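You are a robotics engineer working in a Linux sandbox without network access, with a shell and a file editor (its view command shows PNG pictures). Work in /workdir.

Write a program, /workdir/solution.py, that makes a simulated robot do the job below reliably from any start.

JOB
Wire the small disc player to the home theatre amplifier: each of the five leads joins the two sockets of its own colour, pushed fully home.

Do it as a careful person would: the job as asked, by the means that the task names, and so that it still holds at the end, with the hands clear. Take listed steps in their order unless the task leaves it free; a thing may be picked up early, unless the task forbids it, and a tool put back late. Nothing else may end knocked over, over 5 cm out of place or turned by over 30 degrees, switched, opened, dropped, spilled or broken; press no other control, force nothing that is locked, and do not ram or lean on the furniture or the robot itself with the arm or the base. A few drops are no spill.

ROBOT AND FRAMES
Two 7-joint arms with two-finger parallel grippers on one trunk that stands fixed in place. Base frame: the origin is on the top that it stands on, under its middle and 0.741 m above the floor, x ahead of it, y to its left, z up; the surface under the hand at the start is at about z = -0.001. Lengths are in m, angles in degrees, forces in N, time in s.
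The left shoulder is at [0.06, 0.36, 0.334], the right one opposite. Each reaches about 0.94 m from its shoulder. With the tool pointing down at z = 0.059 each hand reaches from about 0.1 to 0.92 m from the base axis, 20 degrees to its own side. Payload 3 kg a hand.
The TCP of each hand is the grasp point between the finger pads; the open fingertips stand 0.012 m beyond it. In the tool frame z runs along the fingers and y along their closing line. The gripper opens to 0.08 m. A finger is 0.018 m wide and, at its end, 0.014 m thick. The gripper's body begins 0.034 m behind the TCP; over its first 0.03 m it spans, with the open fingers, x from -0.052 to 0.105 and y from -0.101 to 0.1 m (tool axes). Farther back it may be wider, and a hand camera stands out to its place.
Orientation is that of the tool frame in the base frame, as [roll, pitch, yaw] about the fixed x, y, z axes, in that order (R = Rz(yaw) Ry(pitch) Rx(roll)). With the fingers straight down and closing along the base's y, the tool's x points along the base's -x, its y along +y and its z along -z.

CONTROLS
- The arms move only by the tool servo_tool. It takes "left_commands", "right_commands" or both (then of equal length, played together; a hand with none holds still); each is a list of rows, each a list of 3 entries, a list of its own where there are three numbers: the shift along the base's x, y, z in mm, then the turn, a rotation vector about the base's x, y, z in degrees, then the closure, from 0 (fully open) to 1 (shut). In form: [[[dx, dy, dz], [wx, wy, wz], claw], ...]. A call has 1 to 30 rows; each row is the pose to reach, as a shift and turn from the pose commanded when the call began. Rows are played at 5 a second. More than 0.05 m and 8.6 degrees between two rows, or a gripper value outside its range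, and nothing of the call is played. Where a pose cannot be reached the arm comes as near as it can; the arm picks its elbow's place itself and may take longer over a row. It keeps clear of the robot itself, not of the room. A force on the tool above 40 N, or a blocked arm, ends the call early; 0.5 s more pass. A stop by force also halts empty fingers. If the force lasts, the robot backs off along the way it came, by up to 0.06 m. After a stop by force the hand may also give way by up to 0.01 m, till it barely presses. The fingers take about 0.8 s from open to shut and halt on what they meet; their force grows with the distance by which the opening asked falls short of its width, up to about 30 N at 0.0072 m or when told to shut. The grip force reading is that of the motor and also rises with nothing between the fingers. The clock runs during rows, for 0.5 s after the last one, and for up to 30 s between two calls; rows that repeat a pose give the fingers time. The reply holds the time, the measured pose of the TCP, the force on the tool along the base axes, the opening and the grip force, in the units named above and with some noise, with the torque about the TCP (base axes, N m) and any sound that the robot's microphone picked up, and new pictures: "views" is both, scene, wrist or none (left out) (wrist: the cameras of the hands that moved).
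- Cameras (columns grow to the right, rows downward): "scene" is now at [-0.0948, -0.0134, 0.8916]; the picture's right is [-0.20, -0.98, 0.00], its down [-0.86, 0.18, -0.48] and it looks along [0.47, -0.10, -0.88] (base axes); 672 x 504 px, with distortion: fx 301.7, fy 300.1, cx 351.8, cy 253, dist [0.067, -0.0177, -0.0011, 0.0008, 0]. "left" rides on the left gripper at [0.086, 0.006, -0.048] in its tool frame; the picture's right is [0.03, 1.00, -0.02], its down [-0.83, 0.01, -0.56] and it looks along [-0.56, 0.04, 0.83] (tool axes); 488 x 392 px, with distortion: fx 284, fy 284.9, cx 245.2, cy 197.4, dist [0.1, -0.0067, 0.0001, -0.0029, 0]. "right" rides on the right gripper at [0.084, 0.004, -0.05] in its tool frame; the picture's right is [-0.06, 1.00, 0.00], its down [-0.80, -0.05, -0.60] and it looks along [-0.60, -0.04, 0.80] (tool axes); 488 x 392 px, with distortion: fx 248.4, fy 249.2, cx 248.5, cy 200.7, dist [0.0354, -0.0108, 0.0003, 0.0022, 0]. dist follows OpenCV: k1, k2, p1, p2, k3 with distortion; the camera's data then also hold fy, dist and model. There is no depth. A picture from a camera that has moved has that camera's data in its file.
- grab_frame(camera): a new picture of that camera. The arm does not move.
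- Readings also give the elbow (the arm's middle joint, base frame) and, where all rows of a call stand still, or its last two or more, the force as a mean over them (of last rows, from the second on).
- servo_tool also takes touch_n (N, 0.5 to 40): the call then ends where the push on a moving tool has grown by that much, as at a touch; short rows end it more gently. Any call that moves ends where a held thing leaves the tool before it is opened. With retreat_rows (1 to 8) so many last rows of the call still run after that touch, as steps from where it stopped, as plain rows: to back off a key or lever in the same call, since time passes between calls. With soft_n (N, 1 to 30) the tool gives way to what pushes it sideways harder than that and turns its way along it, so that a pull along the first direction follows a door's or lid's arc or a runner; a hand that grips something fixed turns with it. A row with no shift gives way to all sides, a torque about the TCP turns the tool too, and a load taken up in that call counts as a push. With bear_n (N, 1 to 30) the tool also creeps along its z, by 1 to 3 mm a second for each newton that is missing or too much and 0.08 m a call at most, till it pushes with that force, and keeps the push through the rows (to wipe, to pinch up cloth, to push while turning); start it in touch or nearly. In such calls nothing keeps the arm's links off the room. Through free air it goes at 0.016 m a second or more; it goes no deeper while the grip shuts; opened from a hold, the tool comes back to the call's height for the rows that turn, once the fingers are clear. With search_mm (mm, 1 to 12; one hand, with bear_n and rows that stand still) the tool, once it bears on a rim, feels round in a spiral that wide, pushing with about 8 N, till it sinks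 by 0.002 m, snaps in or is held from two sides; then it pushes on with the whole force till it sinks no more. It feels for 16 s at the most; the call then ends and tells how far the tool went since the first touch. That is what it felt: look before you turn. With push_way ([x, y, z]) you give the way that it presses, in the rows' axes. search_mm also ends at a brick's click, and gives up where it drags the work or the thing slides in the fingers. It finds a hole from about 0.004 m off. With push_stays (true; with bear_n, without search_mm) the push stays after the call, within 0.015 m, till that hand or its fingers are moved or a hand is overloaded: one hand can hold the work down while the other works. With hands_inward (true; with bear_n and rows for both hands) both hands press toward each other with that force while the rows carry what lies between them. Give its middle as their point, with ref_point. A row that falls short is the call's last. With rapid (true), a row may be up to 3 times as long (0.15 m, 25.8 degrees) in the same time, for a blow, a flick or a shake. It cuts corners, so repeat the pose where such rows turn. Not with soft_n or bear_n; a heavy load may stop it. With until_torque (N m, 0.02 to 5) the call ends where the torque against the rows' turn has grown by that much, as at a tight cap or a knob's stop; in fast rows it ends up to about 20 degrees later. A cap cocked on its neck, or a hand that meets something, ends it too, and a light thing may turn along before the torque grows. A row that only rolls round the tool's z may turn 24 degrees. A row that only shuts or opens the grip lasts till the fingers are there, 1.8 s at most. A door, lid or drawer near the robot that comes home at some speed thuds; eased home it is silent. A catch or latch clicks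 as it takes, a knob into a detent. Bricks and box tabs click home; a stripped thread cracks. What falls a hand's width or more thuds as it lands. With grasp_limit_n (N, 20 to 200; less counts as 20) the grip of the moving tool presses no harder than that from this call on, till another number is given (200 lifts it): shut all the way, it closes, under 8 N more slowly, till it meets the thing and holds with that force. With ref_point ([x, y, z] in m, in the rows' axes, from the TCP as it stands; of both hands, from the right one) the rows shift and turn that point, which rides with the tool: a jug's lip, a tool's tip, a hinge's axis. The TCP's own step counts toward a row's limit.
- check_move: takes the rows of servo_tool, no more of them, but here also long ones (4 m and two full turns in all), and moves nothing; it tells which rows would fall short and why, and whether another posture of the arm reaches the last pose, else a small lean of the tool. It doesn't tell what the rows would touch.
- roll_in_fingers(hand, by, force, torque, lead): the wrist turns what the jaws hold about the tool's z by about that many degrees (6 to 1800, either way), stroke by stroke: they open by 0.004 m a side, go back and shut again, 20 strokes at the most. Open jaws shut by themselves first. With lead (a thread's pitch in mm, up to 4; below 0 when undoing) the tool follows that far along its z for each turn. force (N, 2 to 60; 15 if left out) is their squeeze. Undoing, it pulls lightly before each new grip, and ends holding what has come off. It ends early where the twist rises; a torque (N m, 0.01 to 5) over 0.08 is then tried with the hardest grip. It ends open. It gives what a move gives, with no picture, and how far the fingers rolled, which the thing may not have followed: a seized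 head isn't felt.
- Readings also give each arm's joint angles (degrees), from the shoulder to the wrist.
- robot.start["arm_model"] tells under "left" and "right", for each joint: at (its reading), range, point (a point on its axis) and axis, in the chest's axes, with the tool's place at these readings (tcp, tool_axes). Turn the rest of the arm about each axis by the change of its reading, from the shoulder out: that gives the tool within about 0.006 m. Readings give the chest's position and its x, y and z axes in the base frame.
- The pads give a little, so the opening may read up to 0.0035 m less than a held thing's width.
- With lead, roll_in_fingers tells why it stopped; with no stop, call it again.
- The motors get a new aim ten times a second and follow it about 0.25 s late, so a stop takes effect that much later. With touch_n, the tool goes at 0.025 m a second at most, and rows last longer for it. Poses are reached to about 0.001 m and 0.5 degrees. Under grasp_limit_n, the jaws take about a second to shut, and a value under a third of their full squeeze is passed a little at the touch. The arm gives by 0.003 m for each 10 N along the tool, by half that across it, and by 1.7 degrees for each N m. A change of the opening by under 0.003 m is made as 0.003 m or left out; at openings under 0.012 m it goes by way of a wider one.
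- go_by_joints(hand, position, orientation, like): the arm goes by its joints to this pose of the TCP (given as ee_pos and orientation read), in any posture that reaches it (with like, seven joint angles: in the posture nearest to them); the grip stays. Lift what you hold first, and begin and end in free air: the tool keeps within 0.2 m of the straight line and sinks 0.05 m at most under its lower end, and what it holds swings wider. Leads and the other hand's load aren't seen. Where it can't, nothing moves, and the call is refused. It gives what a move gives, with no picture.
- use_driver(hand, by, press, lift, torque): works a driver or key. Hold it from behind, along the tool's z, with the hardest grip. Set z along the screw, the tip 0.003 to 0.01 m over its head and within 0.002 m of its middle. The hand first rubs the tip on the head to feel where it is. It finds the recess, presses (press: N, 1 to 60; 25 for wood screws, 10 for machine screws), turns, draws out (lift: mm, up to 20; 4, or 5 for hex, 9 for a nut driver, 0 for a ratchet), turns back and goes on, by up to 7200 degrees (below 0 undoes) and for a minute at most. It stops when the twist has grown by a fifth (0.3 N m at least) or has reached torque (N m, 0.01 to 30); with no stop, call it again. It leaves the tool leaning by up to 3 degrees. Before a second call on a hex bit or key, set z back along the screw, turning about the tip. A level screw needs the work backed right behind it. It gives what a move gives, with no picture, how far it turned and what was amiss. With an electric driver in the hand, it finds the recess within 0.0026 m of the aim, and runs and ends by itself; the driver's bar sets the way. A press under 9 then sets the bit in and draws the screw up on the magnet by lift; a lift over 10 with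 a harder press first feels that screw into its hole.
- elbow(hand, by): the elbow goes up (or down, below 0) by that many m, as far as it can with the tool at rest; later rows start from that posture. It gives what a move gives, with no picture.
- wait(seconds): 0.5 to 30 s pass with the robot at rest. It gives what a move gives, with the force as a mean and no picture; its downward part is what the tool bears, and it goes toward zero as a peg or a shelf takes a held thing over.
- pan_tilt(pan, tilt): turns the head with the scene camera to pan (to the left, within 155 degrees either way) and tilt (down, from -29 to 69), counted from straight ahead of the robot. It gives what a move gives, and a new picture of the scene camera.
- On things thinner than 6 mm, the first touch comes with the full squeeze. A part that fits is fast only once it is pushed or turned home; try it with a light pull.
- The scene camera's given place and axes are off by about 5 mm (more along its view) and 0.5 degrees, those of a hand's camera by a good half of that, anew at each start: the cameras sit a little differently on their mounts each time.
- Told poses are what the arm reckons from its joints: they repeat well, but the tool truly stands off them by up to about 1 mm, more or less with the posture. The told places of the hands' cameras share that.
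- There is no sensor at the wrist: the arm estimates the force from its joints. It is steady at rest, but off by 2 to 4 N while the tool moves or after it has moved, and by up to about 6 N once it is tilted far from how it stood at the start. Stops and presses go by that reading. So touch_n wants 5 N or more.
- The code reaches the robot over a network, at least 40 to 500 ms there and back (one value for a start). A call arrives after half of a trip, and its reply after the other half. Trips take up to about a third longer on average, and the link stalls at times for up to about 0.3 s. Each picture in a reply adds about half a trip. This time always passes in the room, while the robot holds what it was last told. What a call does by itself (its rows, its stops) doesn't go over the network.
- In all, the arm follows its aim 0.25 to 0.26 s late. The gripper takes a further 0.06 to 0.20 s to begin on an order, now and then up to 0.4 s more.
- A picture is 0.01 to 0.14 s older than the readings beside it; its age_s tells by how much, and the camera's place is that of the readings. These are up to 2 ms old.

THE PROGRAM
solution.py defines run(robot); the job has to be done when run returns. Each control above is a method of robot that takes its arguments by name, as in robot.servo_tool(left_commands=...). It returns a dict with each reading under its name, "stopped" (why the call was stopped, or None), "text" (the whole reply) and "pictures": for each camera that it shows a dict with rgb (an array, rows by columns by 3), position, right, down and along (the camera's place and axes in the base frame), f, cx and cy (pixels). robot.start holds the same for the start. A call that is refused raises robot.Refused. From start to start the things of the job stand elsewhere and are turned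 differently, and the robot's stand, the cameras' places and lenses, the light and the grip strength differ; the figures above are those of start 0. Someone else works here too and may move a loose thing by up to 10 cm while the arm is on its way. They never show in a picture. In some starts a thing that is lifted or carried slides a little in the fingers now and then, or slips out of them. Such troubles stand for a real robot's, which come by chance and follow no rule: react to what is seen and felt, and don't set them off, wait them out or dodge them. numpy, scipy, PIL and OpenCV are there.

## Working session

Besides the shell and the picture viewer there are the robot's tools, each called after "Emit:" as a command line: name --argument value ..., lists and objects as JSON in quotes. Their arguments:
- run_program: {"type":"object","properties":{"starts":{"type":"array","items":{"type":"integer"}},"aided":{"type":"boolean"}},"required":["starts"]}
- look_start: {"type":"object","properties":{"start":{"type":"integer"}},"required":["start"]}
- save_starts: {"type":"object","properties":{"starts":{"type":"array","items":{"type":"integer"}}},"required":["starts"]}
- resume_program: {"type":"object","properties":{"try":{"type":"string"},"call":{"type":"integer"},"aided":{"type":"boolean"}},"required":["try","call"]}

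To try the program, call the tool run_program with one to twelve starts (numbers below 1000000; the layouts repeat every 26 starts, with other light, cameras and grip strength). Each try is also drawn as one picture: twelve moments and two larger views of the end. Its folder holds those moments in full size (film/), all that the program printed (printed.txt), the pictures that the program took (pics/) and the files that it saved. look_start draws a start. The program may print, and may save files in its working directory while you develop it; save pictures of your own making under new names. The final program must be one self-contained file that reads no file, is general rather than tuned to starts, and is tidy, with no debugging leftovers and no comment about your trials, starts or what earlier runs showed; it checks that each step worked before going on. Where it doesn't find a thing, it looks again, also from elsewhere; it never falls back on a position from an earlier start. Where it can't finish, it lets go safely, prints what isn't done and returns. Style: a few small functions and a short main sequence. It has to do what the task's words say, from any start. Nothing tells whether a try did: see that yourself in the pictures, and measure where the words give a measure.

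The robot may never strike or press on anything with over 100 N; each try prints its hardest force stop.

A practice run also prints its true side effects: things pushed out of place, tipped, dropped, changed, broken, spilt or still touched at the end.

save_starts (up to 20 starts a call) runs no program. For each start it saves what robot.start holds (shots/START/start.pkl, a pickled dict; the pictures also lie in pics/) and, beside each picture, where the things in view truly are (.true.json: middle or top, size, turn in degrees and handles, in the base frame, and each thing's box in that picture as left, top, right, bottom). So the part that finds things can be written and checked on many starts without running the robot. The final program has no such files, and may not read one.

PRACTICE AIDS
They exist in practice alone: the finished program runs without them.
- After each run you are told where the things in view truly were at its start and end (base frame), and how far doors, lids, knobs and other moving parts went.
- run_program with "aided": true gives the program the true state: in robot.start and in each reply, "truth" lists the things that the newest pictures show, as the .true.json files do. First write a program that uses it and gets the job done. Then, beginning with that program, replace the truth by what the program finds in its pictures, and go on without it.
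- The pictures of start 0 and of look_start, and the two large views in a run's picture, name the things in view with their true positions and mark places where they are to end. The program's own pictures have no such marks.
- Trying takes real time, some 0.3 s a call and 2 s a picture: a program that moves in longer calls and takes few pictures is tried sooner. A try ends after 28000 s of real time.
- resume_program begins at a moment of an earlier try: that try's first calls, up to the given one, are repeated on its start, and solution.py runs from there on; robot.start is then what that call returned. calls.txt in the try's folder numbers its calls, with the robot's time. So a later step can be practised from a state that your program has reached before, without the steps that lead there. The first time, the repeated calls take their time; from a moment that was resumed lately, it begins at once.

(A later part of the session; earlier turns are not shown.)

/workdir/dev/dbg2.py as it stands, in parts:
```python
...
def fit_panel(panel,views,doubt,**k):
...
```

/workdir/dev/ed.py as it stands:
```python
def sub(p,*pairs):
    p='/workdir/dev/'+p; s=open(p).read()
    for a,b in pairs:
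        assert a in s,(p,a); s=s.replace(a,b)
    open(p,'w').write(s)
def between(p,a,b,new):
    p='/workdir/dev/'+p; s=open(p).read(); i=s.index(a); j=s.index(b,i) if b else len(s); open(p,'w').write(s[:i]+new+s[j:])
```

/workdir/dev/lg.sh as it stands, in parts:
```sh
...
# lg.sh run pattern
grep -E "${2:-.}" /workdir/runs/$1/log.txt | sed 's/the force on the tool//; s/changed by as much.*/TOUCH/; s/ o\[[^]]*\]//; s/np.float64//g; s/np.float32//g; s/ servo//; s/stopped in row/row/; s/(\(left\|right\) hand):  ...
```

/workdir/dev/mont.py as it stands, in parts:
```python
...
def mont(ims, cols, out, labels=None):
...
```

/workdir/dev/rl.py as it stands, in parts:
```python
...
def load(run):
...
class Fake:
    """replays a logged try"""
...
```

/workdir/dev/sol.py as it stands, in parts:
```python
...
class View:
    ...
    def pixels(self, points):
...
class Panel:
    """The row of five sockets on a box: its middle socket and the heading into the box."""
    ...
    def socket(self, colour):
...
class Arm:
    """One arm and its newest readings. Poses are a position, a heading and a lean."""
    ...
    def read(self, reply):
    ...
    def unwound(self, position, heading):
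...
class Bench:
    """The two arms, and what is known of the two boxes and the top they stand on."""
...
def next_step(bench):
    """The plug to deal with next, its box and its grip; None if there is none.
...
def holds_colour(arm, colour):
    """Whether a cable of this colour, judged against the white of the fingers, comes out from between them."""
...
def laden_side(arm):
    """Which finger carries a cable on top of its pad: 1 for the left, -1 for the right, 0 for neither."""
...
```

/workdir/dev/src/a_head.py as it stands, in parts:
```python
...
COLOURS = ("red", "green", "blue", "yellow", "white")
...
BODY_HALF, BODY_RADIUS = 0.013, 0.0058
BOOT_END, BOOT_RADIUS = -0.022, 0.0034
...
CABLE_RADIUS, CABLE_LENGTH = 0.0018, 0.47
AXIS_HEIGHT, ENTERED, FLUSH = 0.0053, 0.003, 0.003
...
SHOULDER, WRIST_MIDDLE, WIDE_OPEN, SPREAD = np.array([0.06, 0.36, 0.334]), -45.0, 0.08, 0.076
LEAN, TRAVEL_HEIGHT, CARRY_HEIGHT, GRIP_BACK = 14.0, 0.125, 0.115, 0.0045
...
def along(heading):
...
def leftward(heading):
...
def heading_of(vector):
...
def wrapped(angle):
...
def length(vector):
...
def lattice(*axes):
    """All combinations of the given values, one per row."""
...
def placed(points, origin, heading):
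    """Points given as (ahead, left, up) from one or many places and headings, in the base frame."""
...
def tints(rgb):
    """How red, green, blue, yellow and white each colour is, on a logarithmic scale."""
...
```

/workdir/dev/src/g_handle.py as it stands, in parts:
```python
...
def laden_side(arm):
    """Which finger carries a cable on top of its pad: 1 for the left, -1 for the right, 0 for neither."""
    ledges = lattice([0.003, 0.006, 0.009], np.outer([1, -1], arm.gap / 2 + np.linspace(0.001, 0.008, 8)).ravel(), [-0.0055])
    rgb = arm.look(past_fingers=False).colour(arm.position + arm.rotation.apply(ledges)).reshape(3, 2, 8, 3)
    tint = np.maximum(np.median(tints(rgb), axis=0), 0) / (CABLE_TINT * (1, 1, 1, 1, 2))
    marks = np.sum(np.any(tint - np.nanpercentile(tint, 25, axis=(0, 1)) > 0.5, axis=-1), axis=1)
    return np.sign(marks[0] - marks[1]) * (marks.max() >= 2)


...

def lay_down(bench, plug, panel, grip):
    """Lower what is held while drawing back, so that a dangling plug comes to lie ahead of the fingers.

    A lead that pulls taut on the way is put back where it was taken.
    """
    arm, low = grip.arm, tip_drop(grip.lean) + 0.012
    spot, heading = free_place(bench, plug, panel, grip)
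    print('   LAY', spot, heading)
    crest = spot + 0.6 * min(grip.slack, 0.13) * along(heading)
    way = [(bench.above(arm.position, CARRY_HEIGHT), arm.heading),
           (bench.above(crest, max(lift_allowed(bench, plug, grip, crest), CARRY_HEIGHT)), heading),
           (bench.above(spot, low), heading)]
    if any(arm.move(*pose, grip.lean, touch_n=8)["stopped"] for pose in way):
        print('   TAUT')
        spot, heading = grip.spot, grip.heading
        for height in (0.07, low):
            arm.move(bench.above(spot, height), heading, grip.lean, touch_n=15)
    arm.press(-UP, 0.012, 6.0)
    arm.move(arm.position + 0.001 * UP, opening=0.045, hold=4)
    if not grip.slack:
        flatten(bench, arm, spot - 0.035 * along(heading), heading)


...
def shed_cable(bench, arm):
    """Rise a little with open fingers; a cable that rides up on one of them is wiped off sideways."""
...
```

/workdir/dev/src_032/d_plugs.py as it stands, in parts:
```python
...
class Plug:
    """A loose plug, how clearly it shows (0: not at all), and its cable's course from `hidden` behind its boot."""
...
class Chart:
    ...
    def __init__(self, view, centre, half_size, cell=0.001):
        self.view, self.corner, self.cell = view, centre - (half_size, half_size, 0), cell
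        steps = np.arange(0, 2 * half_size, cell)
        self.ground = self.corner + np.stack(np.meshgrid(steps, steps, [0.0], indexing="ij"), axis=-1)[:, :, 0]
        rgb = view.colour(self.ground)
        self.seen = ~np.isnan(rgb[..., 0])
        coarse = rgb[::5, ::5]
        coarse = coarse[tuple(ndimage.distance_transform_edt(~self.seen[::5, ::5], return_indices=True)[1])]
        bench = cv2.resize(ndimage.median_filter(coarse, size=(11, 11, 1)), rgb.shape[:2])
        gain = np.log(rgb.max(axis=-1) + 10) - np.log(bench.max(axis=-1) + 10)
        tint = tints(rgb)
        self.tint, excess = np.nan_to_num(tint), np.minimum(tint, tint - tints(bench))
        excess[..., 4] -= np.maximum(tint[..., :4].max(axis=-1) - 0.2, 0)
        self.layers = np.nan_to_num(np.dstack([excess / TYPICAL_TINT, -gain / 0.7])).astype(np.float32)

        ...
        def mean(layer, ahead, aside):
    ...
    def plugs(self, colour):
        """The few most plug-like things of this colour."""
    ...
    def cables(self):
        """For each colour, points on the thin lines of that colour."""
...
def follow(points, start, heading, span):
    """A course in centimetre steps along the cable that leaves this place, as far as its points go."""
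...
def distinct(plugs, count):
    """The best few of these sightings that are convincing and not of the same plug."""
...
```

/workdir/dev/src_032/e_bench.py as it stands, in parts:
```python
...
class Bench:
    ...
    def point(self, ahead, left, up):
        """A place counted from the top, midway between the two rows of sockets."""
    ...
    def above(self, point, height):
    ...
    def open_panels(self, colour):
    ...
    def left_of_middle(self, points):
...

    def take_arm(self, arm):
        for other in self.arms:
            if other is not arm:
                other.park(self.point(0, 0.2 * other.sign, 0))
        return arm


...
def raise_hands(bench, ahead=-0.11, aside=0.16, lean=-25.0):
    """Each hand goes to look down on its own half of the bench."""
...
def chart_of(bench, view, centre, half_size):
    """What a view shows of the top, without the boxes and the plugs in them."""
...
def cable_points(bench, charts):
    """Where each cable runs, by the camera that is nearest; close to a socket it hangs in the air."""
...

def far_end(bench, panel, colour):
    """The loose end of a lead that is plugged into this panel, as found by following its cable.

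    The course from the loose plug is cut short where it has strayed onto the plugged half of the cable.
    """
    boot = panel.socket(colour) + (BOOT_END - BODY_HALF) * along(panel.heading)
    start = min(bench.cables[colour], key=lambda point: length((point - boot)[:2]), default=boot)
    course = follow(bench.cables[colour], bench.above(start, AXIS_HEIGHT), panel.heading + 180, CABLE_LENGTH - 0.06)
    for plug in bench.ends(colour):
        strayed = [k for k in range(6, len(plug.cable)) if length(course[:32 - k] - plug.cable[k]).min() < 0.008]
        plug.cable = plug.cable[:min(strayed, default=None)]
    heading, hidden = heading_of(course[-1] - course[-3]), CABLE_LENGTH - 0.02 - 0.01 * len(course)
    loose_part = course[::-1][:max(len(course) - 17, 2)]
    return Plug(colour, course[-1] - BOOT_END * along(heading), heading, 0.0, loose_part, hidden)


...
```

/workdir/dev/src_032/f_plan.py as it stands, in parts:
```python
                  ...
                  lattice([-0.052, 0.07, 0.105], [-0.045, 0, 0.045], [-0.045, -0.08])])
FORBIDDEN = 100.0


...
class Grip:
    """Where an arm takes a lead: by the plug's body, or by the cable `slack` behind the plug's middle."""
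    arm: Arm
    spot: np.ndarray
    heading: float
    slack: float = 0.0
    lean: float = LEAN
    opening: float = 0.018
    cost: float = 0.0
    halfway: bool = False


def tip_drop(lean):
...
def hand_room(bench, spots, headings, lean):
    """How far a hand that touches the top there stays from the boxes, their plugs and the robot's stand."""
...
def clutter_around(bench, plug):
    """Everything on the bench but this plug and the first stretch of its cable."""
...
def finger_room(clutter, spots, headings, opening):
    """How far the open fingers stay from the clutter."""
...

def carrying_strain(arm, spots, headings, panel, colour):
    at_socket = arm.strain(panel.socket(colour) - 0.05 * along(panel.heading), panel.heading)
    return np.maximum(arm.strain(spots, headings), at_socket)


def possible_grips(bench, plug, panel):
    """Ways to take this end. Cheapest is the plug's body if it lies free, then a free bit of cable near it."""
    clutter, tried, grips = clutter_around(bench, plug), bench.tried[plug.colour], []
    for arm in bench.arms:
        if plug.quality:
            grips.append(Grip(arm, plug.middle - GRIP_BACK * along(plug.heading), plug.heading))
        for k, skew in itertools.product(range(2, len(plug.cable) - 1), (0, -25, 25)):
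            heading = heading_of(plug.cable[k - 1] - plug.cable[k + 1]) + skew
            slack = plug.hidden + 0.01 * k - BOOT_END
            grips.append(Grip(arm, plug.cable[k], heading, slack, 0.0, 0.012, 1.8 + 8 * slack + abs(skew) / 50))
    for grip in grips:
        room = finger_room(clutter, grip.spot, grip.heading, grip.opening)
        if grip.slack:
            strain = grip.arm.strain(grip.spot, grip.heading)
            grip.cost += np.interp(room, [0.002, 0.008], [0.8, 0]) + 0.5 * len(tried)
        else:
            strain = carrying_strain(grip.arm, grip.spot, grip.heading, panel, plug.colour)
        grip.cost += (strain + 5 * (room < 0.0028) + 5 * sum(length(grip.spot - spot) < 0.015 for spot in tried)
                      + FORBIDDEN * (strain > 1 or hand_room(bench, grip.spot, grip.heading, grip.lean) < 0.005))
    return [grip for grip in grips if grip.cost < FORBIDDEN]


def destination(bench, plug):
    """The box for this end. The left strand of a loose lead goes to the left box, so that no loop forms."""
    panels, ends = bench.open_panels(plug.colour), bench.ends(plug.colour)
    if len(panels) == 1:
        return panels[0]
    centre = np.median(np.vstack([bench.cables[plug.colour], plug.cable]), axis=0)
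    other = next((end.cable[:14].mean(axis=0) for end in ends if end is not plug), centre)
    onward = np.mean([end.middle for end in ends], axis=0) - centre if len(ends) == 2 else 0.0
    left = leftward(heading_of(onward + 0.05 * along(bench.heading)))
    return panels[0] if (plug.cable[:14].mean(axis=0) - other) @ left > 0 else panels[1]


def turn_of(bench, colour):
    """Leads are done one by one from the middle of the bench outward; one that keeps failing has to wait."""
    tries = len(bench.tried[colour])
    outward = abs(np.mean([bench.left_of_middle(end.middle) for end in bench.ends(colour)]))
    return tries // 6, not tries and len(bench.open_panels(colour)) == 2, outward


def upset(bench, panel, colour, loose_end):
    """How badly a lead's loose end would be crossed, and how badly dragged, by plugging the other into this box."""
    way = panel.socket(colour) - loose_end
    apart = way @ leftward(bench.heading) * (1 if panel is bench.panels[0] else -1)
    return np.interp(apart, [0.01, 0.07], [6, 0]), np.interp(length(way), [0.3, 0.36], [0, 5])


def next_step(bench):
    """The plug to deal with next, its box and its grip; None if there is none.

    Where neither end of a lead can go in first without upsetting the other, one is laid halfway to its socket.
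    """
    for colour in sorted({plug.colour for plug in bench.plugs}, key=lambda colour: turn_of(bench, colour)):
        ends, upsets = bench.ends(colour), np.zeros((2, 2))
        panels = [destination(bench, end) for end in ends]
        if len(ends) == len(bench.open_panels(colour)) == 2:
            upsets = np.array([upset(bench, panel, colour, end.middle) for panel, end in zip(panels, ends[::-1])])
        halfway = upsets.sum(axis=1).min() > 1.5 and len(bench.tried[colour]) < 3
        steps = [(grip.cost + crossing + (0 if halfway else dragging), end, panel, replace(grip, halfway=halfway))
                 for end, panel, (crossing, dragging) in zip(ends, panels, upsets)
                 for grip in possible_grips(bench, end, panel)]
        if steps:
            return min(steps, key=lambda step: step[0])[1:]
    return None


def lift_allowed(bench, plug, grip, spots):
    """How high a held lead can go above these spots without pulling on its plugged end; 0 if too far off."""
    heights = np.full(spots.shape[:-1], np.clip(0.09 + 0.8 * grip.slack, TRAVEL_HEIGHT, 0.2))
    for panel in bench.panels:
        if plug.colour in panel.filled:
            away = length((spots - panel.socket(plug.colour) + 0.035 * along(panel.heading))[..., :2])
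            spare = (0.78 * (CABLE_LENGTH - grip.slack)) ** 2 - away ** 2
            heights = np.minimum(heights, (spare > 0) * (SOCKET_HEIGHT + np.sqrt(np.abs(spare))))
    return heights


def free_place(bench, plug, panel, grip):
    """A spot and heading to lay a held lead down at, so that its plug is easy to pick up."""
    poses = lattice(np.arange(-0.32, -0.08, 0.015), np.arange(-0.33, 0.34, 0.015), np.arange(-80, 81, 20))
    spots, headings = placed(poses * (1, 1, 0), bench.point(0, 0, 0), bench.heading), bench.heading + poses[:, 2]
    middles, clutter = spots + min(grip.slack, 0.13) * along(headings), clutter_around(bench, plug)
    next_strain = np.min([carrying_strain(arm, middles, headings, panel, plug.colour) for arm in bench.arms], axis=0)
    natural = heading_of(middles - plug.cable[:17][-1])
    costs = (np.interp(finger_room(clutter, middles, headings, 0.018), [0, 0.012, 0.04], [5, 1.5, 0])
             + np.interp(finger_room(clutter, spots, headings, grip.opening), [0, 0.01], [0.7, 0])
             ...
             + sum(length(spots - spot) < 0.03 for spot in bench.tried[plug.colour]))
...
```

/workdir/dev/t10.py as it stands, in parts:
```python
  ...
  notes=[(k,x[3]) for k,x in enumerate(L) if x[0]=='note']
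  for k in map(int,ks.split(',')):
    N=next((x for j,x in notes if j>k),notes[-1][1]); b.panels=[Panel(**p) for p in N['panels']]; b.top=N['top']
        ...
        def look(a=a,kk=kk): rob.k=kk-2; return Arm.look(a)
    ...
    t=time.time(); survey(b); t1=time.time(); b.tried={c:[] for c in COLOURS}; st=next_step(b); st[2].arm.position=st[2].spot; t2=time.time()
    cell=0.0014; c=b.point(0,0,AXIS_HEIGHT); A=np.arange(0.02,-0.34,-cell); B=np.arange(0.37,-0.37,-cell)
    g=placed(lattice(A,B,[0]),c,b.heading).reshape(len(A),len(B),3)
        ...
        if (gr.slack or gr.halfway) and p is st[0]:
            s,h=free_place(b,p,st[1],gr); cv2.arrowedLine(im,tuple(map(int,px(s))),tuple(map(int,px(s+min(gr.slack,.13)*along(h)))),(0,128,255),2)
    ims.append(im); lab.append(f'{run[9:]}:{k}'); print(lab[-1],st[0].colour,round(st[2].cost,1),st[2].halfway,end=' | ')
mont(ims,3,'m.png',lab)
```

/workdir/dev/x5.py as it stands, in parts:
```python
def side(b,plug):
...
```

```bash
cd /workdir/dev && cut -c1-120 ../runs/033_start41/log.txt; python3 pv.py 3 0.9 - 033_start41:$(grep -E 'grab_frame left' ../runs/033_start41/log.txt | cut -d' ' -f1 | tr -d '#' | paste -sd,)
```

```text
#0  start r t707.5 p[0.59, -0.3641, 0.5842] o[-179.4, 74.9, 179.9] F[3.2, 0.9, 1.8] g0.0799  stopped in row 12 (left han
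#1 grab_frame left
#2 grab_frame right
#3  servo l t709.4 p[0.2089, -0.0239, 0.0088] o[-179.6, -0.2, -147.1] F[-0.6, -0.1, 1.5] g0.0446  
#4 laden_side/look servo l t710.1 p[0.2089, -0.0238, 0.0088] o[-179.6, -0.2, -147.1] F[-0.6, -0.1, 1.5] g0.0446  
#5 grab_frame left
0
#6 shed_cable servo l t711.3 p[0.2086, -0.0233, 0.0436] o[-179.6, -0.2, -147.2] F[1.5, 1.3, 0.3] g0.0446  
#7 shed_cable/laden_side/look servo l t712.0 p[0.2087, -0.0235, 0.0433] o[-179.6, -0.2, -147.1] F[1.6, 1.3, 0.4] g0.0446
#8 grab_frame left
   LADEN -1
#9 shed_cable servo l t714.1 p[0.2087, -0.0233, 0.0106] o[-179.6, -0.2, -147.1] F[0.6, -0.6, 2.0] g0.0446  
#10 shed_cable servo l t715.3 p[0.2087, -0.0233, 0.0107] o[-179.6, -0.2, -147.1] F[0.3, -0.6, 2.4] g0.0756  
#11 shed_cable servo l t717.2 p[0.2278, -0.0525, 0.0111] o[-179.6, -0.2, -147.1] F[-0.6, 0.3, 1.8] g0.0756  
#12 shed_cable servo l t718.2 p[0.2275, -0.0519, 0.0428] o[-179.6, -0.2, -147.1] F[0.1, -1.1, 0.5] g0.0756  
#13 shed_cable/laden_side/look servo l t719.0 p[0.2275, -0.0521, 0.0426] o[-179.6, -0.2, -147.1] F[0.1, -1.0, 0.6] g0.07
#14 grab_frame left
   LADEN 0
#15 let_go servo l t720.5 p[0.2174, -0.0592, 0.1188] o[-179.6, -0.2, -147.1] F[-0.4, -0.1, 1.4] g0.0756  
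#16 let_go servo l t721.5 p[0.2173, -0.0594, 0.1188] o[-179.6, -0.2, -147.1] F[-0.5, 0.0, 1.6] g0.0796  
#17 look servo l t722.3 p[0.2173, -0.0594, 0.1188] o[-179.6, -0.2, -147.1] F[-0.5, 0.0, 1.6] g0.0796  
#18 grab_frame left
```

View /workdir/dev/m.png

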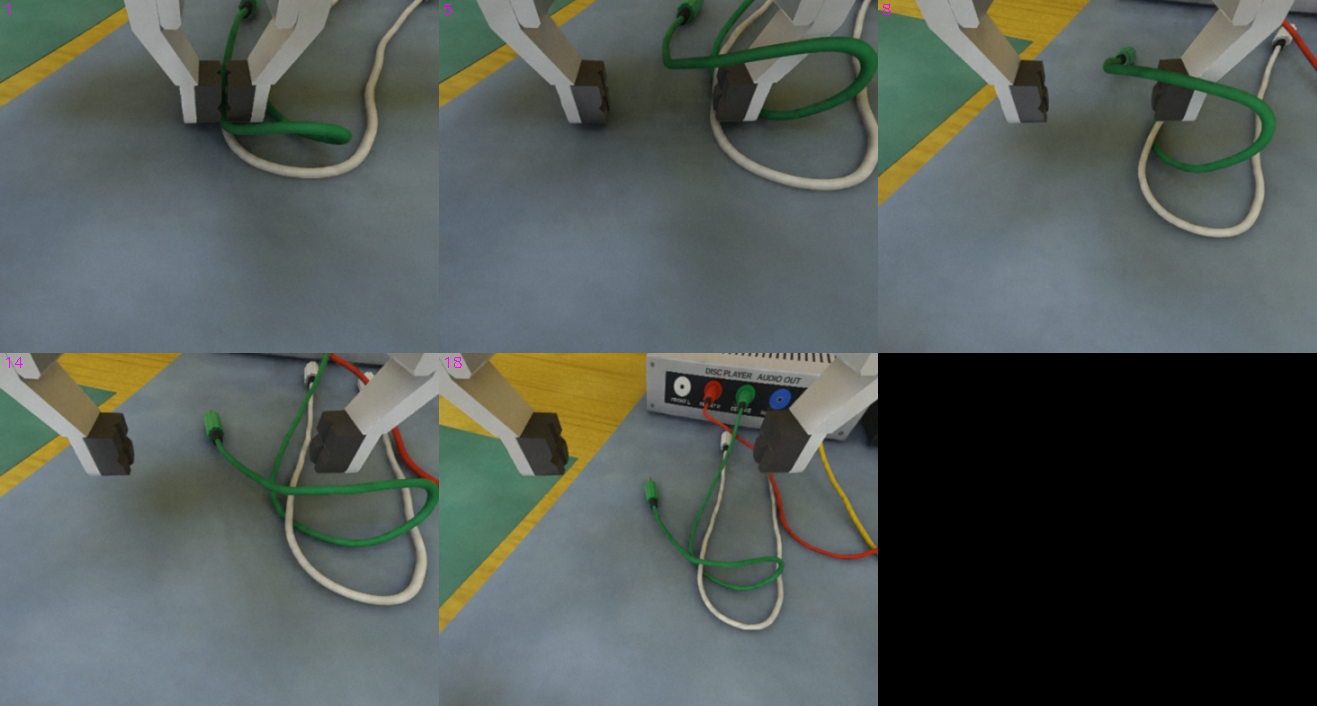

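```bash
cd /workdir/dev && python3 - <<'E'
from ed import *
sub('src/d_plugs.py',("""        tint = tints(rgb)
        self.tint, excess = np.nan_to_num(tint), np.minimum(tint, tint - tints(bench))
""","""        tint, plain = tints(rgb), tints(bench)
        plain[..., 4] = np.maximum(plain[..., 4], np.log(0.75 * bench[..., 1] + 10))
        self.tint, excess = np.nan_to_num(tint), np.minimum(tint, tint - plain)
"""))
sub('src/e_bench.py',("""    def take_arm(self, arm):""",'''    def side(self, panel):
        return 1 if panel is self.panels[0] else -1

    def queue(self):
        """The leads yet to wire: a begun one, then those that will cover fewest loose plugs; a failing one waits."""
        def turn(colour):
            left, right = (self.left_of_middle(panel.socket(colour)) for panel in self.panels)
            others = np.array([self.left_of_middle(plug.middle) for plug in self.plugs if plug.colour != colour])
            covered = np.interp(np.minimum(left - others, others - right), [-0.03, 0.07], [0, 1]).sum()
            tries = len(self.tried[colour])
            return tries // 6, not tries and len(self.open_panels(colour)) == 2, covered

        return sorted(filter(self.open_panels, COLOURS), key=turn)

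    def take_arm(self, arm):'''))
between('src/e_bench.py','def far_end',None,'''def far_end(bench, colour, start, heading):
    """The end that a lead's cable leads to from this place, even if its plug is hidden.

    The course from a plug that shows at that end is cut short where it has strayed onto the near half.
    """
    start = min(bench.cables[colour], key=lambda point: length((point - start)[:2]), default=start)
    course = follow(bench.cables[colour], bench.above(start, AXIS_HEIGHT), heading, CABLE_LENGTH - 0.06)
    for plug in bench.ends(colour) if len(bench.open_panels(colour)) == 1 else []:
        strayed = [k for k in range(6, len(plug.cable)) if length(course[:32 - k] - plug.cable[k]).min() < 0.008]
        plug.cable = plug.cable[:min(strayed, default=None)]
    heading, hidden = heading_of(course[-1] - course[-3]), CABLE_LENGTH - 0.02 - 0.01 * len(course)
    loose_part = course[::-1][:max(len(course) - 17, 2)]
    return Plug(colour, course[-1] - BOOT_END * along(heading), heading, 0.0, loose_part, hidden)


def trace_lead(bench, colour):
    """Follow a lead's cable from each end that is known, and add the end that this brings to light."""
    ends, plugged = bench.ends(colour), [panel for panel in bench.panels if colour in panel.filled]
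    for plug in ends:
        boot = plug.middle + BOOT_END * along(plug.heading)
        plug.cable = follow(bench.cables[colour], boot, plug.heading + 180, 0.25)
    if plugged:
        boot = plugged[0].socket(colour) + (BOOT_END - BODY_HALF) * along(plugged[0].heading)
        bench.plugs.append(far_end(bench, colour, boot, plugged[0].heading + 180))
    elif len(ends) == 1:
        other = far_end(bench, colour, ends[0].cable[0], ends[0].heading + 180)
        bench.plugs += [other] * (other.hidden < 0.13)
    elif not ends and len(bench.cables[colour]):
        inner = bench.cables[colour][len(bench.cables[colour]) // 2]
        tip = min((far_end(bench, colour, inner, way) for way in range(0, 360, 60)), key=lambda end: end.hidden)
        bench.plugs.append(far_end(bench, colour, tip.cable[0], tip.heading + 180))


def survey(bench):
    """Find the boxes, the cables and the loose plugs; from further places too if the next lead lacks a plug."""
    charts, sightings = [], {colour: [] for colour in bench.queue()}
    for ahead, aside, lean in ((-0.11, 0.16, -25.0), (-0.16, 0.16, -42.0), (-0.08, 0.24, -20.0)):
        raise_hands(bench, ahead, aside, lean)
        for arm, panel in zip(bench.arms, bench.panels):
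            view = arm.look()
            if len(charts) < 2 and not fit_panel(panel, [view], 0.012):
                fit_panel(panel, [view], 0.11)
            charts.append(chart_of(bench, view, bench.point(-0.17, aside * arm.sign, 0), 0.3))
            for colour, seen in sightings.items():
                seen += charts[-1].plugs(colour)
        bench.plugs = [plug for colour, seen in sightings.items()
                       for plug in distinct(seen, len(bench.open_panels(colour)))]
        if all(len(bench.ends(colour)) == len(bench.open_panels(colour)) for colour in bench.queue()[:1]):
            break
    bench.cables = cable_points(bench, charts)
    for colour in sightings:
        trace_lead(bench, colour)


''')
sub('src/f_plan.py',
('''    cost: float = 0.0
    halfway: bool = False
''','''    cost: float = 0.0
    about: float = 0.0  # 180 where the hand faces away from the plug
    halfway: bool = False
'''),
('''def carrying_strain(arm, spots, headings, panel, colour):
    at_socket = arm.strain(panel.socket(colour) - 0.05 * along(panel.heading), panel.heading)
    return np.maximum(arm.strain(spots, headings), at_socket)
''','''def curl(bench, panel, turn):
    """How near this turn of a plug that is bound for this box comes to putting a loop in its cable; 1 is too near."""
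    return np.abs(bench.side(panel) * turn + 45) / 185


def carrying_strain(bench, arm, spots, headings, panel, colour):
    """How awkward it is for this arm to take a plug from there to its socket."""
    goal = panel.socket(colour) - 0.05 * along(panel.heading), panel.heading
    turn = arm.unwound(*goal) - arm.unwound(spots, headings)
    return np.maximum(np.maximum(arm.strain(spots, headings), arm.strain(*goal)), curl(bench, panel, turn))
'''),
('''        for k, skew in itertools.product(range(2, len(plug.cable) - 1), (0, -25, 25)):
            heading = heading_of(plug.cable[k - 1] - plug.cable[k + 1]) + skew
            slack = plug.hidden + 0.01 * k - BOOT_END
            grips.append(Grip(arm, plug.cable[k], heading, slack, 0.0, 0.012, 1.8 + 8 * slack + abs(skew) / 50))
''','''        for k, skew, about in itertools.product(range(2, len(plug.cable) - 1), (0, -25, 25), (0, 180)):
            heading = heading_of(plug.cable[k - 1] - plug.cable[k + 1]) + skew + about
            slack = plug.hidden + 0.01 * k - BOOT_END
            cost = np.interp(slack, [0, 0.13, 0.3], [1.8, 2.8, 6]) + abs(skew) / 50 + about / 150
            grips.append(Grip(arm, plug.cable[k], heading, slack, 0.0, 0.012, cost, about))
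'''),
("carrying_strain(grip.arm, grip.spot","carrying_strain(bench, grip.arm, grip.spot"),
('''    other = next((end.cable[:14].mean(axis=0) for end in ends if end is not plug), centre)
''','''    weights = np.arange(min(16, *(len(end.cable) for end in ends))) ** 2
    own, other, *_ = [np.average(end.cable[:len(weights)], axis=0, weights=weights)
                      for end in sorted(ends, key=lambda end: end is not plug)] + [centre]
'''),
("(plug.cable[:14].mean(axis=0) - other) @ left","(own - other) @ left"),
("(1 if panel is bench.panels[0] else -1)","bench.side(panel)"),
("sorted({plug.colour for plug in bench.plugs}, key=lambda colour: turn_of(bench, colour)):","bench.queue():"),
("np.clip(0.09 + 0.8 * grip.slack, TRAVEL_HEIGHT, 0.2)","np.clip(0.09 + 0.8 * grip.slack, TRAVEL_HEIGHT, 0.22)"))
between('src/f_plan.py','def turn_of','def upset','')
between('src/f_plan.py','def free_place',None,'''def tangle_costs(bench, plug, panel, grip, spots, middles, headings):
    """How likely a lead that is laid down like this is to cross itself or to rest on the leads that are wired."""
    costs = np.abs(wrapped(headings - heading_of(middles - plug.cable[:17][-1]))) / 60
    costs += 4 * (curl(bench, panel, grip.arm.unwound(spots, headings + grip.about) - grip.arm.heading) > 1)
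    other_panel = bench.panels[panel is bench.panels[0]]
    if plug.colour in other_panel.filled or grip.halfway:
        other_ends = [other_panel.socket(plug.colour)]
    else:
        other_ends = [end.middle for end in bench.ends(plug.colour) if end is not plug]
    for other_end, places in itertools.product(other_ends, (spots, middles)):
        costs += np.interp((places - other_end) @ leftward(bench.heading) * bench.side(panel), [0, 0.07], [3, 0])
    if grip.halfway:
        costs += upset(bench, other_panel, plug.colour, middles)[1]
    wired = [bench.cables[colour] for colour in COLOURS if not bench.open_panels(colour)]
    if wired:
        stretch = np.linspace(middles, spots - 0.05 * along(headings), 12)[..., :2]
        room = cKDTree(np.vstack(wired)[:, :2]).query(stretch, distance_upper_bound=0.02)[0].min(axis=0)
        costs += np.interp(room, [0.008, 0.02], [2, 0])
    return costs


def free_place(bench, plug, panel, grip):
    """A spot to lay a held lead down at and a heading for its plug, so that the plug is easy to pick up."""
    poses = lattice(np.arange(-0.32, -0.08, 0.015), np.arange(-0.33, 0.34, 0.015), np.arange(-80, 81, 20))
    spots, headings = placed(poses * (1, 1, 0), bench.point(0, 0, 0), bench.heading), bench.heading + poses[:, 2]
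    middles, facings = spots + min(grip.slack, MOST_SLACK) * along(headings), headings + grip.about
    clutter, asides = clutter_around(bench, plug), bench.left_of_middle(middles)
    strain = np.min([carrying_strain(bench, arm, middles, headings, panel, plug.colour) for arm in bench.arms], axis=0)
    barred = (hand_room(bench, spots, facings, grip.lean) < 0.02) | (grip.arm.strain(spots, facings) > 0.95)
    costs = (np.interp(finger_room(clutter, middles, headings, 0.018), [0, 0.012, 0.04], [5, 1.5, 0])
             + np.interp(finger_room(clutter, spots, headings, grip.opening), [0, 0.01], [0.7, 0])
             + np.interp(hand_room(bench, middles, headings, LEAN), [0.01, 0.02, 0.05], [6, 1, 0])
             + np.interp(strain, [0.7, 1], [0, 3]) + 3 * (np.abs(asides) > 0.27)
             + 4 * np.abs(asides - bench.left_of_middle(panel.socket(plug.colour)))
             + 5 * length((spots - grip.arm.position)[:, :2])
             + np.interp(lift_allowed(bench, plug, grip, spots), [0.06, TRAVEL_HEIGHT], [FORBIDDEN, 0])
             + sum(length(spots - spot) < 0.03 for spot in bench.tried[plug.colour])
             + tangle_costs(bench, plug, panel, grip, spots, middles, headings) + FORBIDDEN * barred)
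    return spots[np.argmin(costs)], headings[np.argmin(costs)]


''')
sub('src/f_plan.py',("FORBIDDEN = 100.0","FORBIDDEN = 100.0\nMOST_SLACK = 0.18  # a longer tail than this does not lie down straight"))
sub('src/g_handle.py',("""    crest = spot + 0.6 * min(grip.slack, 0.13) * along(heading)
""","""    crest, heading = spot + 0.6 * min(grip.slack, MOST_SLACK) * along(heading), heading + grip.about
"""),
("opening=0.045, hold=4)","opening=np.clip(0.025 + 0.4 * grip.slack, 0.045, SPREAD), hold=4)"),
("""            lay_down(bench, plug, panel, grip)
        let_go""","""            lay_down(bench, plug, panel, grip)
        if grip.slack and grip.arm.position[2] < bench.top + 0.05:
            shed_cable(bench, grip.arm)
        let_go"""))
E
./build.sh dbg2.py dbg.py; cat fresh.py; python3 t10.py 032_start41:106,272,442 032_start60:507,524 032_start45:553 032_start50:385,411,464
```

```text
# survey indices at which no lead is half wired
import sys,pickle
out=[]
for run in sys.argv[1:]:
    L=pickle.load(open(f'../runs/{run}/log.pkl','rb')); seen=set(); ks=[]
    for k,x in enumerate(L):
        if x[0]=='note':
            a,b=[frozenset(p['filled']) for p in x[3]['panels']]
            if a==b and a not in seen and L[k-1][0]=='grab_frame': seen.add(a); ks.append(k-1)
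    out.append(run+':'+','.join(map(str,ks)))
print(' '.join(out))
41:106 white 0.5 False | 41:272 white 2.7 False | 41:442 green 3.3 False | replay diverged at 504 servo_tool
```

View /workdir/dev/m.png

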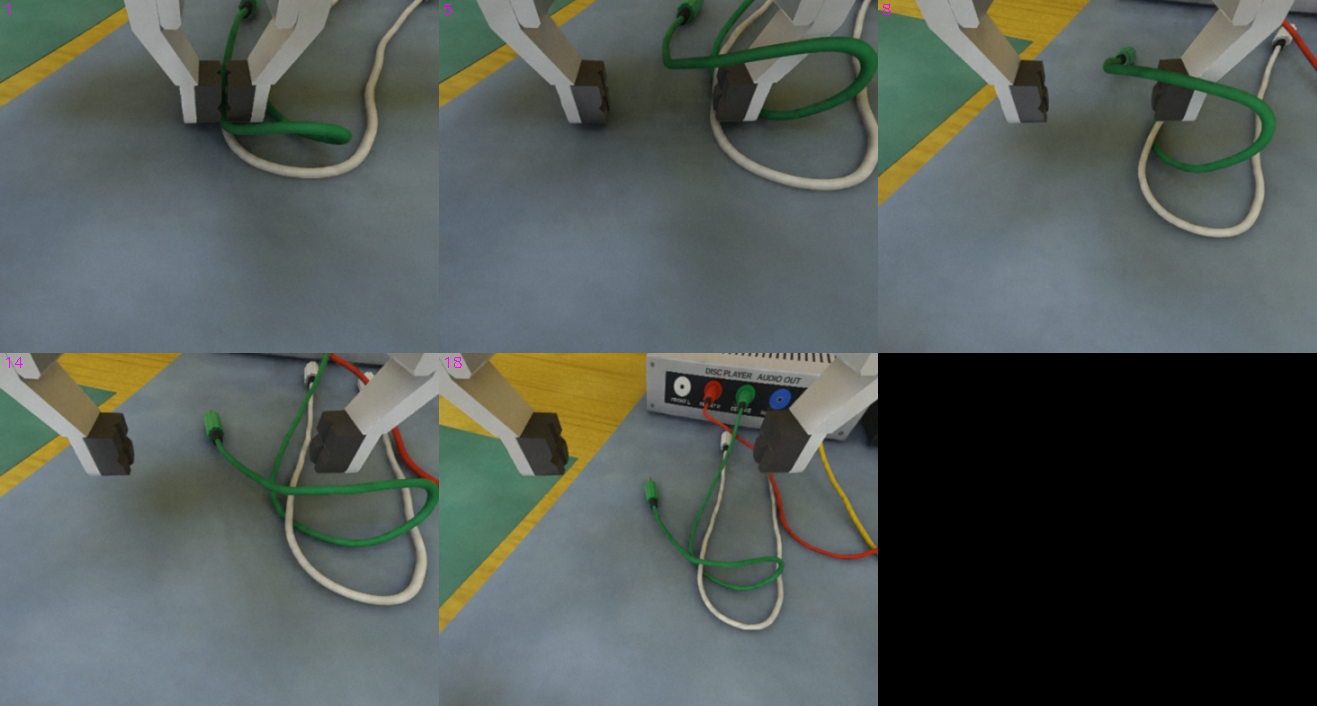

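```bash
cd /workdir/dev && python3 - <<'E'
from ed import *
between('t10.py',"  for k in map(int,ks.split(',')):","    cell=0.0014",'''  G=[];prev=-99
  for k,x in enumerate(L):
    if x[0]=='grab_frame' and 'survey' in x[3]:
        if k-prev>5 or len(G[-1])==6: G.append([])
        G[-1].append(k); prev=k
  for cyc in map(int,ks.split(',')):
    g=G[cyc]; k=g[1]
    N=next((x for j,x in notes if k<j<g[-1]+3),None)
    if N is None:
        N=[x for j,x in notes if j<k][-1]; f=N['panels'][0]['filled']|N['panels'][1]['filled']
        for p in N['panels']: p['filled']=f
    b.panels=[Panel(**p) for p in N['panels']]; b.top=N['top']; b.tried={c:[] for c in COLOURS}
    for a,kk in zip(b.arms,(g[::2],g[1::2])):
        def look(a=a,kk=[kk[0]]+kk+kk[-1:]*3): rob.k=kk.pop(0)-2; return Arm.look(a)
        a.look=look
    V=[a.look() for a in b.arms]
    t=time.time(); survey(b); t1=time.time(); st=next_step(b); t2=time.time()
    if st is None: print(run,cyc,'NO STEP'); continue
    st[2].arm.position=st[2].spot; st[2].arm.heading=st[2].arm.unwound(st[2].spot,st[2].heading); k=cyc
''')
sub('t10.py',("min(gr.slack,.13)","min(gr.slack,MOST_SLACK)"),("st[2].halfway,end","st[2].halfway,st[2].arm.side,st[2].about,'%.0f+%.0fs'%(t1-t,t2-t1),end"))
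E
python3 t10.py 032_start41:2,7,15 032_start60:12,13 032_start45:12 032_start50:9,10,12
```

```text
41:2 white 0.5 False right 0.0 2+0s | 41:7 white 2.7 False right 0 1+0s | 41:15 green 3.3 False left 0 1+0s | 60:12 green 0.9 True right 0.0 2+0s | 60:13 green 3.0 True right 0 2+0s | 45:12 green 3.7 False right 180 2+0s | 50:9 blue 2.6 False left 0 1+0s | 50:10 blue 5.0 False left 0 1+0s | 50:12 blue 0.6 False right 0.0 1+0s | 
```

View /workdir/dev/m.png

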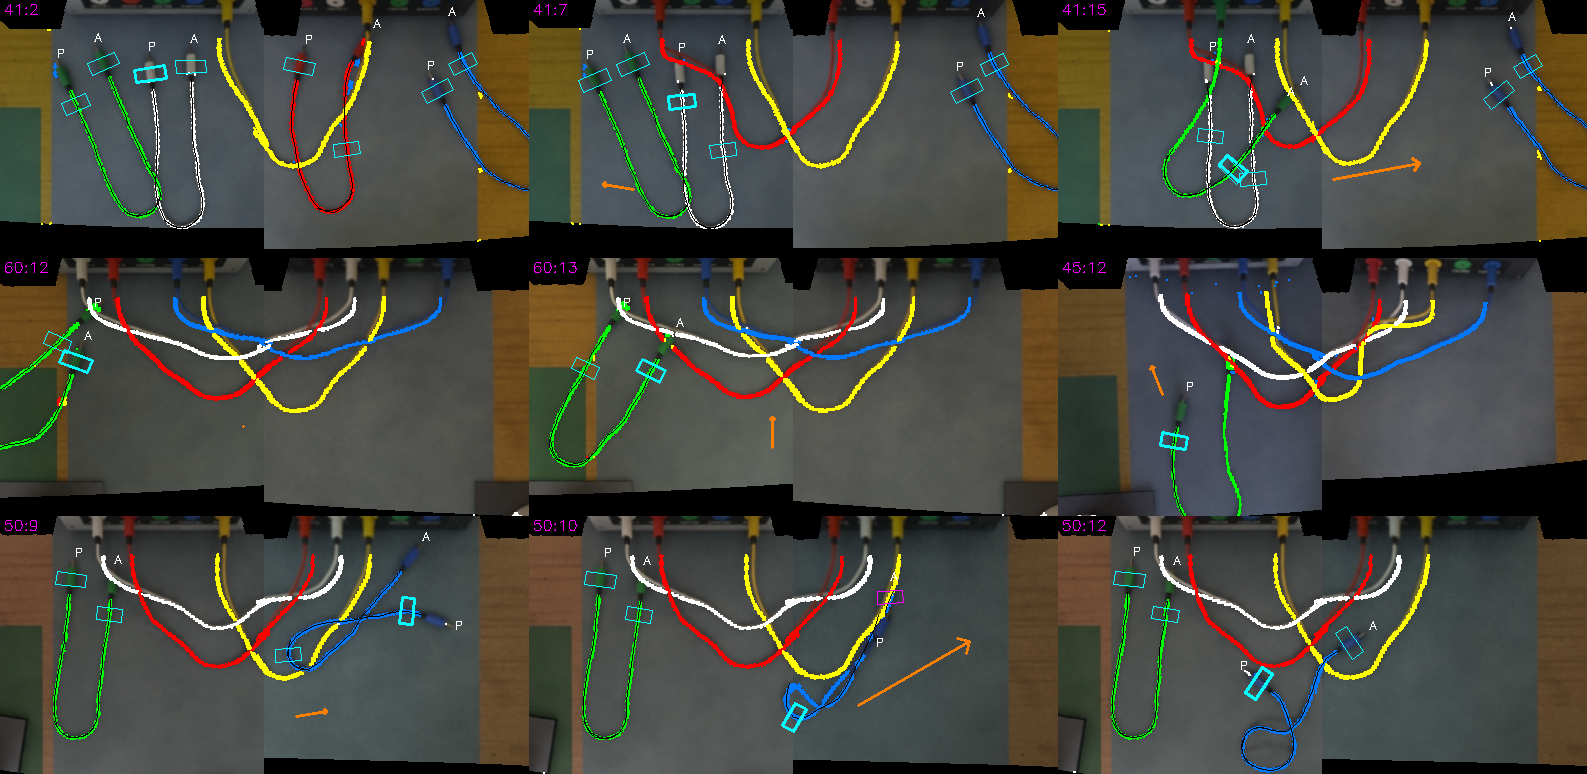

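```bash
cd /workdir/dev && cat > t24.py <<'E'
import sys,rl,numpy as np,cv2
from sol import *
from mont import mont
ims=[];lab=[];n_h=n_l=n_w=0
for run in sys.argv[1:]:
    try: L=rl.load(run)
    except Exception: continue
    rob=rl.Fake(L); b=Bench(rob); arms={a.side:a for a in b.arms}; name0=run.split('start')[-1]
    txt=open(f'{run}/log.txt').read().split('====')[1:]; txt=[t for t in txt if not t.startswith(' inspect')]
    cols=[t.split()[0] for t in txt]; n=-1
    def show(v,a,t):
        x,y=[int(p[0]) for p in v.pixels(a.position[None])]
        ims.append(np.ascontiguousarray(cv2.getRectSubPix(v.rgb.astype(np.uint8),(190,150),(x,y))[::-1,::-1,::-1])); lab.append(t)
    for k,(name,kw,r,st) in enumerate(L):
        if name=='note':
            n+=1; N=st
            w=[p for p in N['plugs'] if p['colour']=='white' and p['quality']]
            if w and L[k-1][0]=='grab_frame' and 'survey' not in L[k-7][3] and n%2==0:
                b.panels=[Panel(**p) for p in N['panels']]; b.top=N['top']; S=[]
                for a,kk in zip(b.arms,(k-3,k-1)):
                    rob.k=kk-2; S+=chart_of(b,a.look(),b.point(-0.17,0.16*a.sign,0),0.3).plugs('white')
                S=distinct(S,len(b.open_panels('white'))); n_w+=1
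                lost=[(round(p['quality'],2),round(b.left_of_middle(p['middle']),2)) for p in w if not any(length(p['middle']-s.middle)<0.01 for s in S)]
                if lost: print('white lost',name0,n,lost)
        if name=='grab_frame' and 'held_colour' in st:
            a=arms[kw['camera']]; rob.k=k-2; v=a.look(past_fingers=False); rob.k=k-2; h=holds_colour(a,cols[n]); n_h+=1
            if h==('another cable' in txt[n]): show(v,a,f'{name0}:{n} {cols[n]} {h}')
        elif name=='grab_frame' and ('survey' in st or 'pick_up' in st):
            a=arms[kw['camera']]; rob.k=k-2; s=laden_side(a); n_l+=1
            if s and a.gap>0.005: rob.k=k-2; show(a.look(past_fingers=False),a,f'L{s} {name0}:{k}')
print(n_h,n_l,n_w); mont(ims,8,'m.png',lab)
E
python3 t24.py ../runs/03[12]_* 2>&1 | sed 's/np.float64//g' | tail -30
```

```text
white lost 41 4 [(0.99, (-0.35))]
white lost 41 8 [(1.0, (-0.38))]
white lost 41 10 [(1.0, (-0.35))]
white lost 41 12 [(0.97, (-0.4))]
white lost 41 14 [(1.03, (-0.33))]
white lost 41 16 [(1.03, (-0.36)), (0.96, (-0.33))]
white lost 41 18 [(1.0, (-0.35))]
white lost 41 20 [(0.94, (-0.33))]
white lost 41 22 [(0.97, (-0.33))]
white lost 41 24 [(0.97, (-0.34))]
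white lost 41 26 [(0.96, (-0.33))]
54 1294 94
```

View /workdir/dev/m.png

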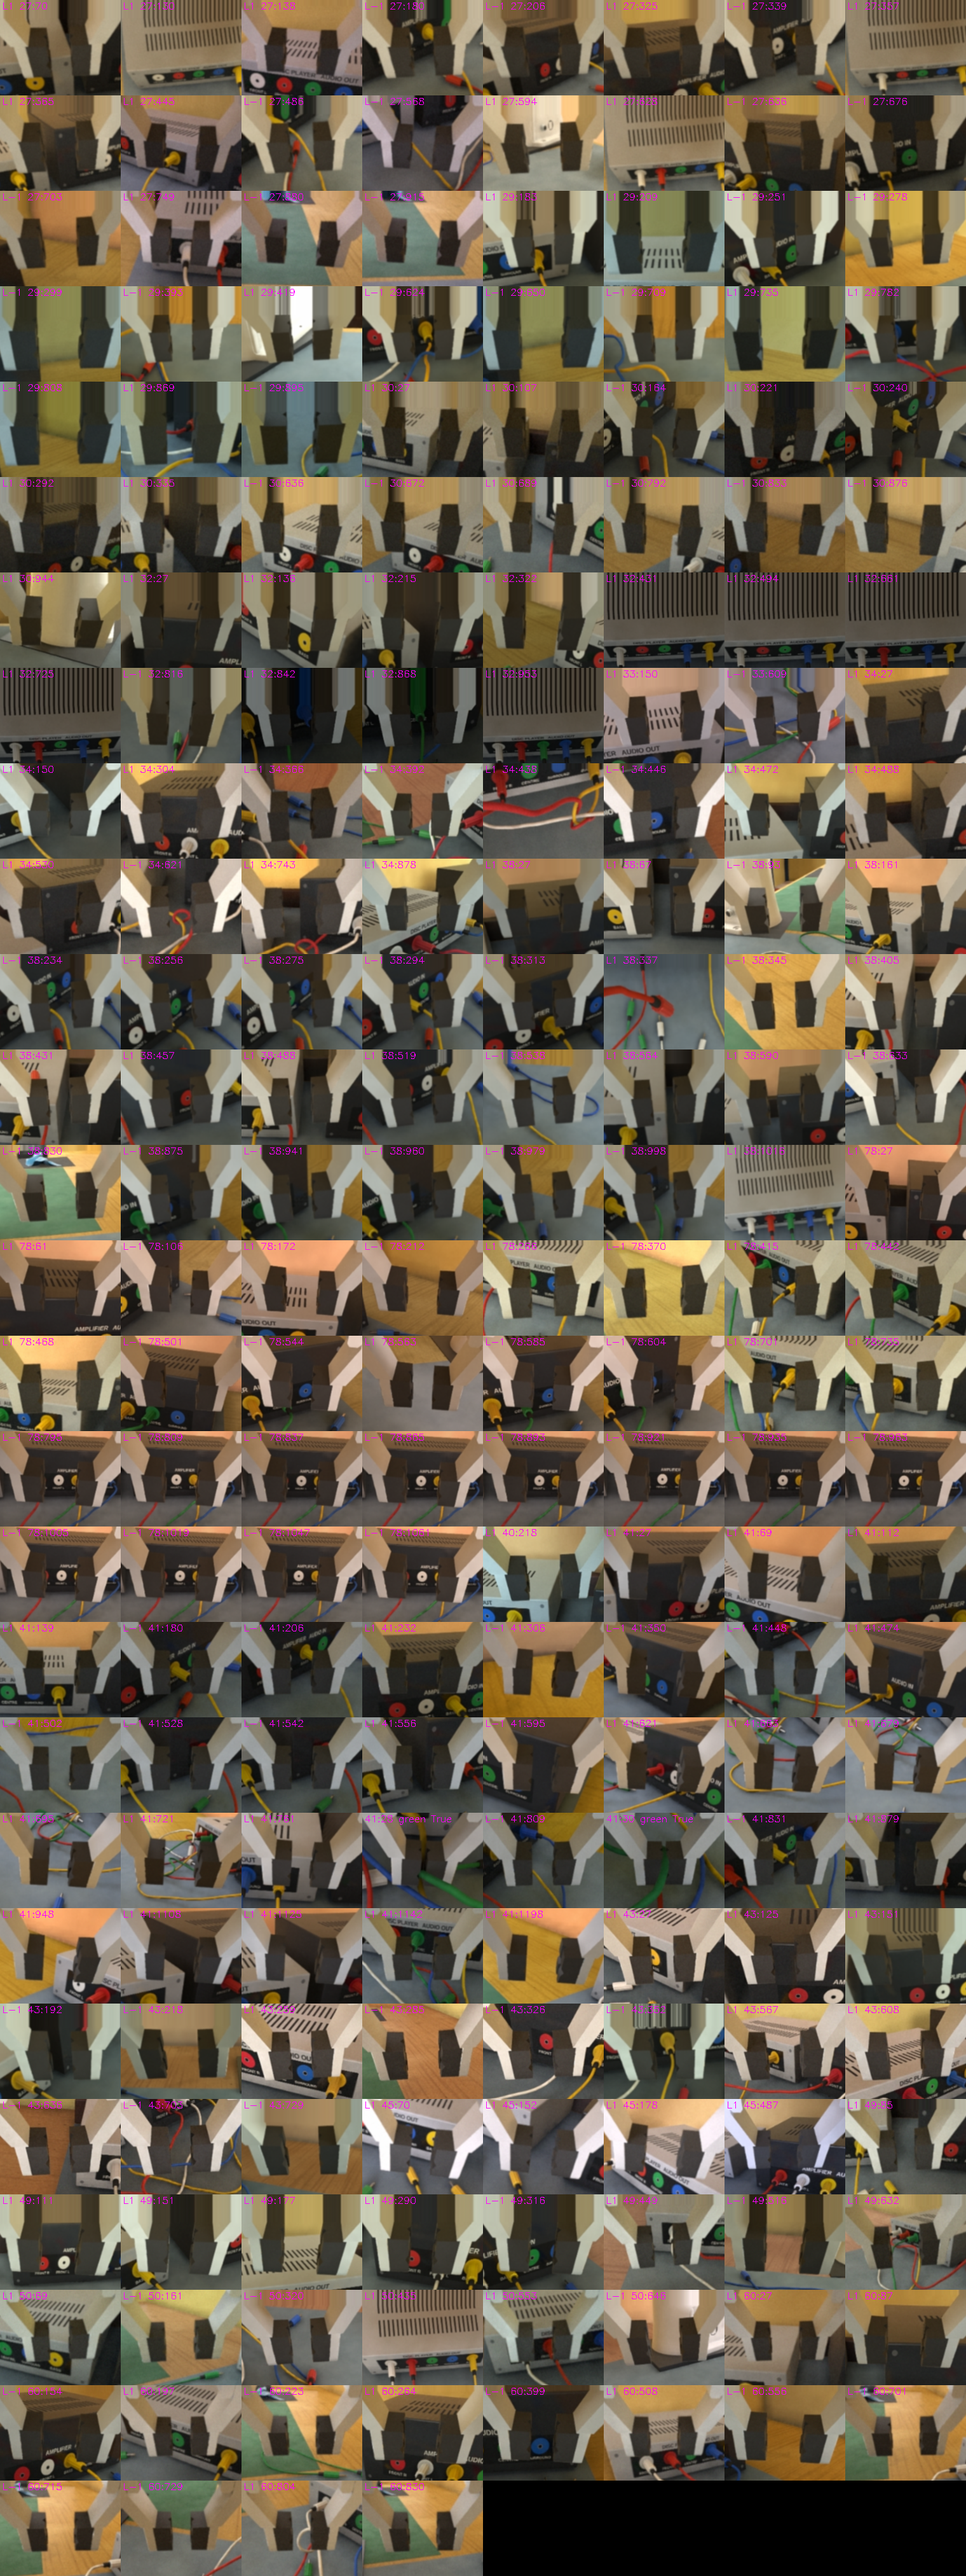

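```bash
cd /workdir/dev && python3 - <<'E'
from ed import *
between('src/g_handle.py','    ledges = lattice','    tint = np.maximum(np.median','''    view, across = arm.look(past_fingers=False), arm.gap / 2 + np.linspace(0.001, 0.008, 8)
    ledges = lattice([0.003, 0.006, 0.009], [*across, *-across], [-0.0055])
    rgb = view.colour(arm.position + arm.rotation.apply(ledges)).reshape(3, 2, 8, 3)
''')
sub('t24.py',("and n%2==0","and 0"),("mont(ims,8,'m.png',lab)","print(len(ims)); mont(ims[:24],8,'m.png',lab[:24])"))
E
./build.sh dbg2.py dbg.py; python3 t24.py ../runs/03[12]_* ../runs/024_* 2>&1 | tail -5
```

```text
54 1696 0
7
```

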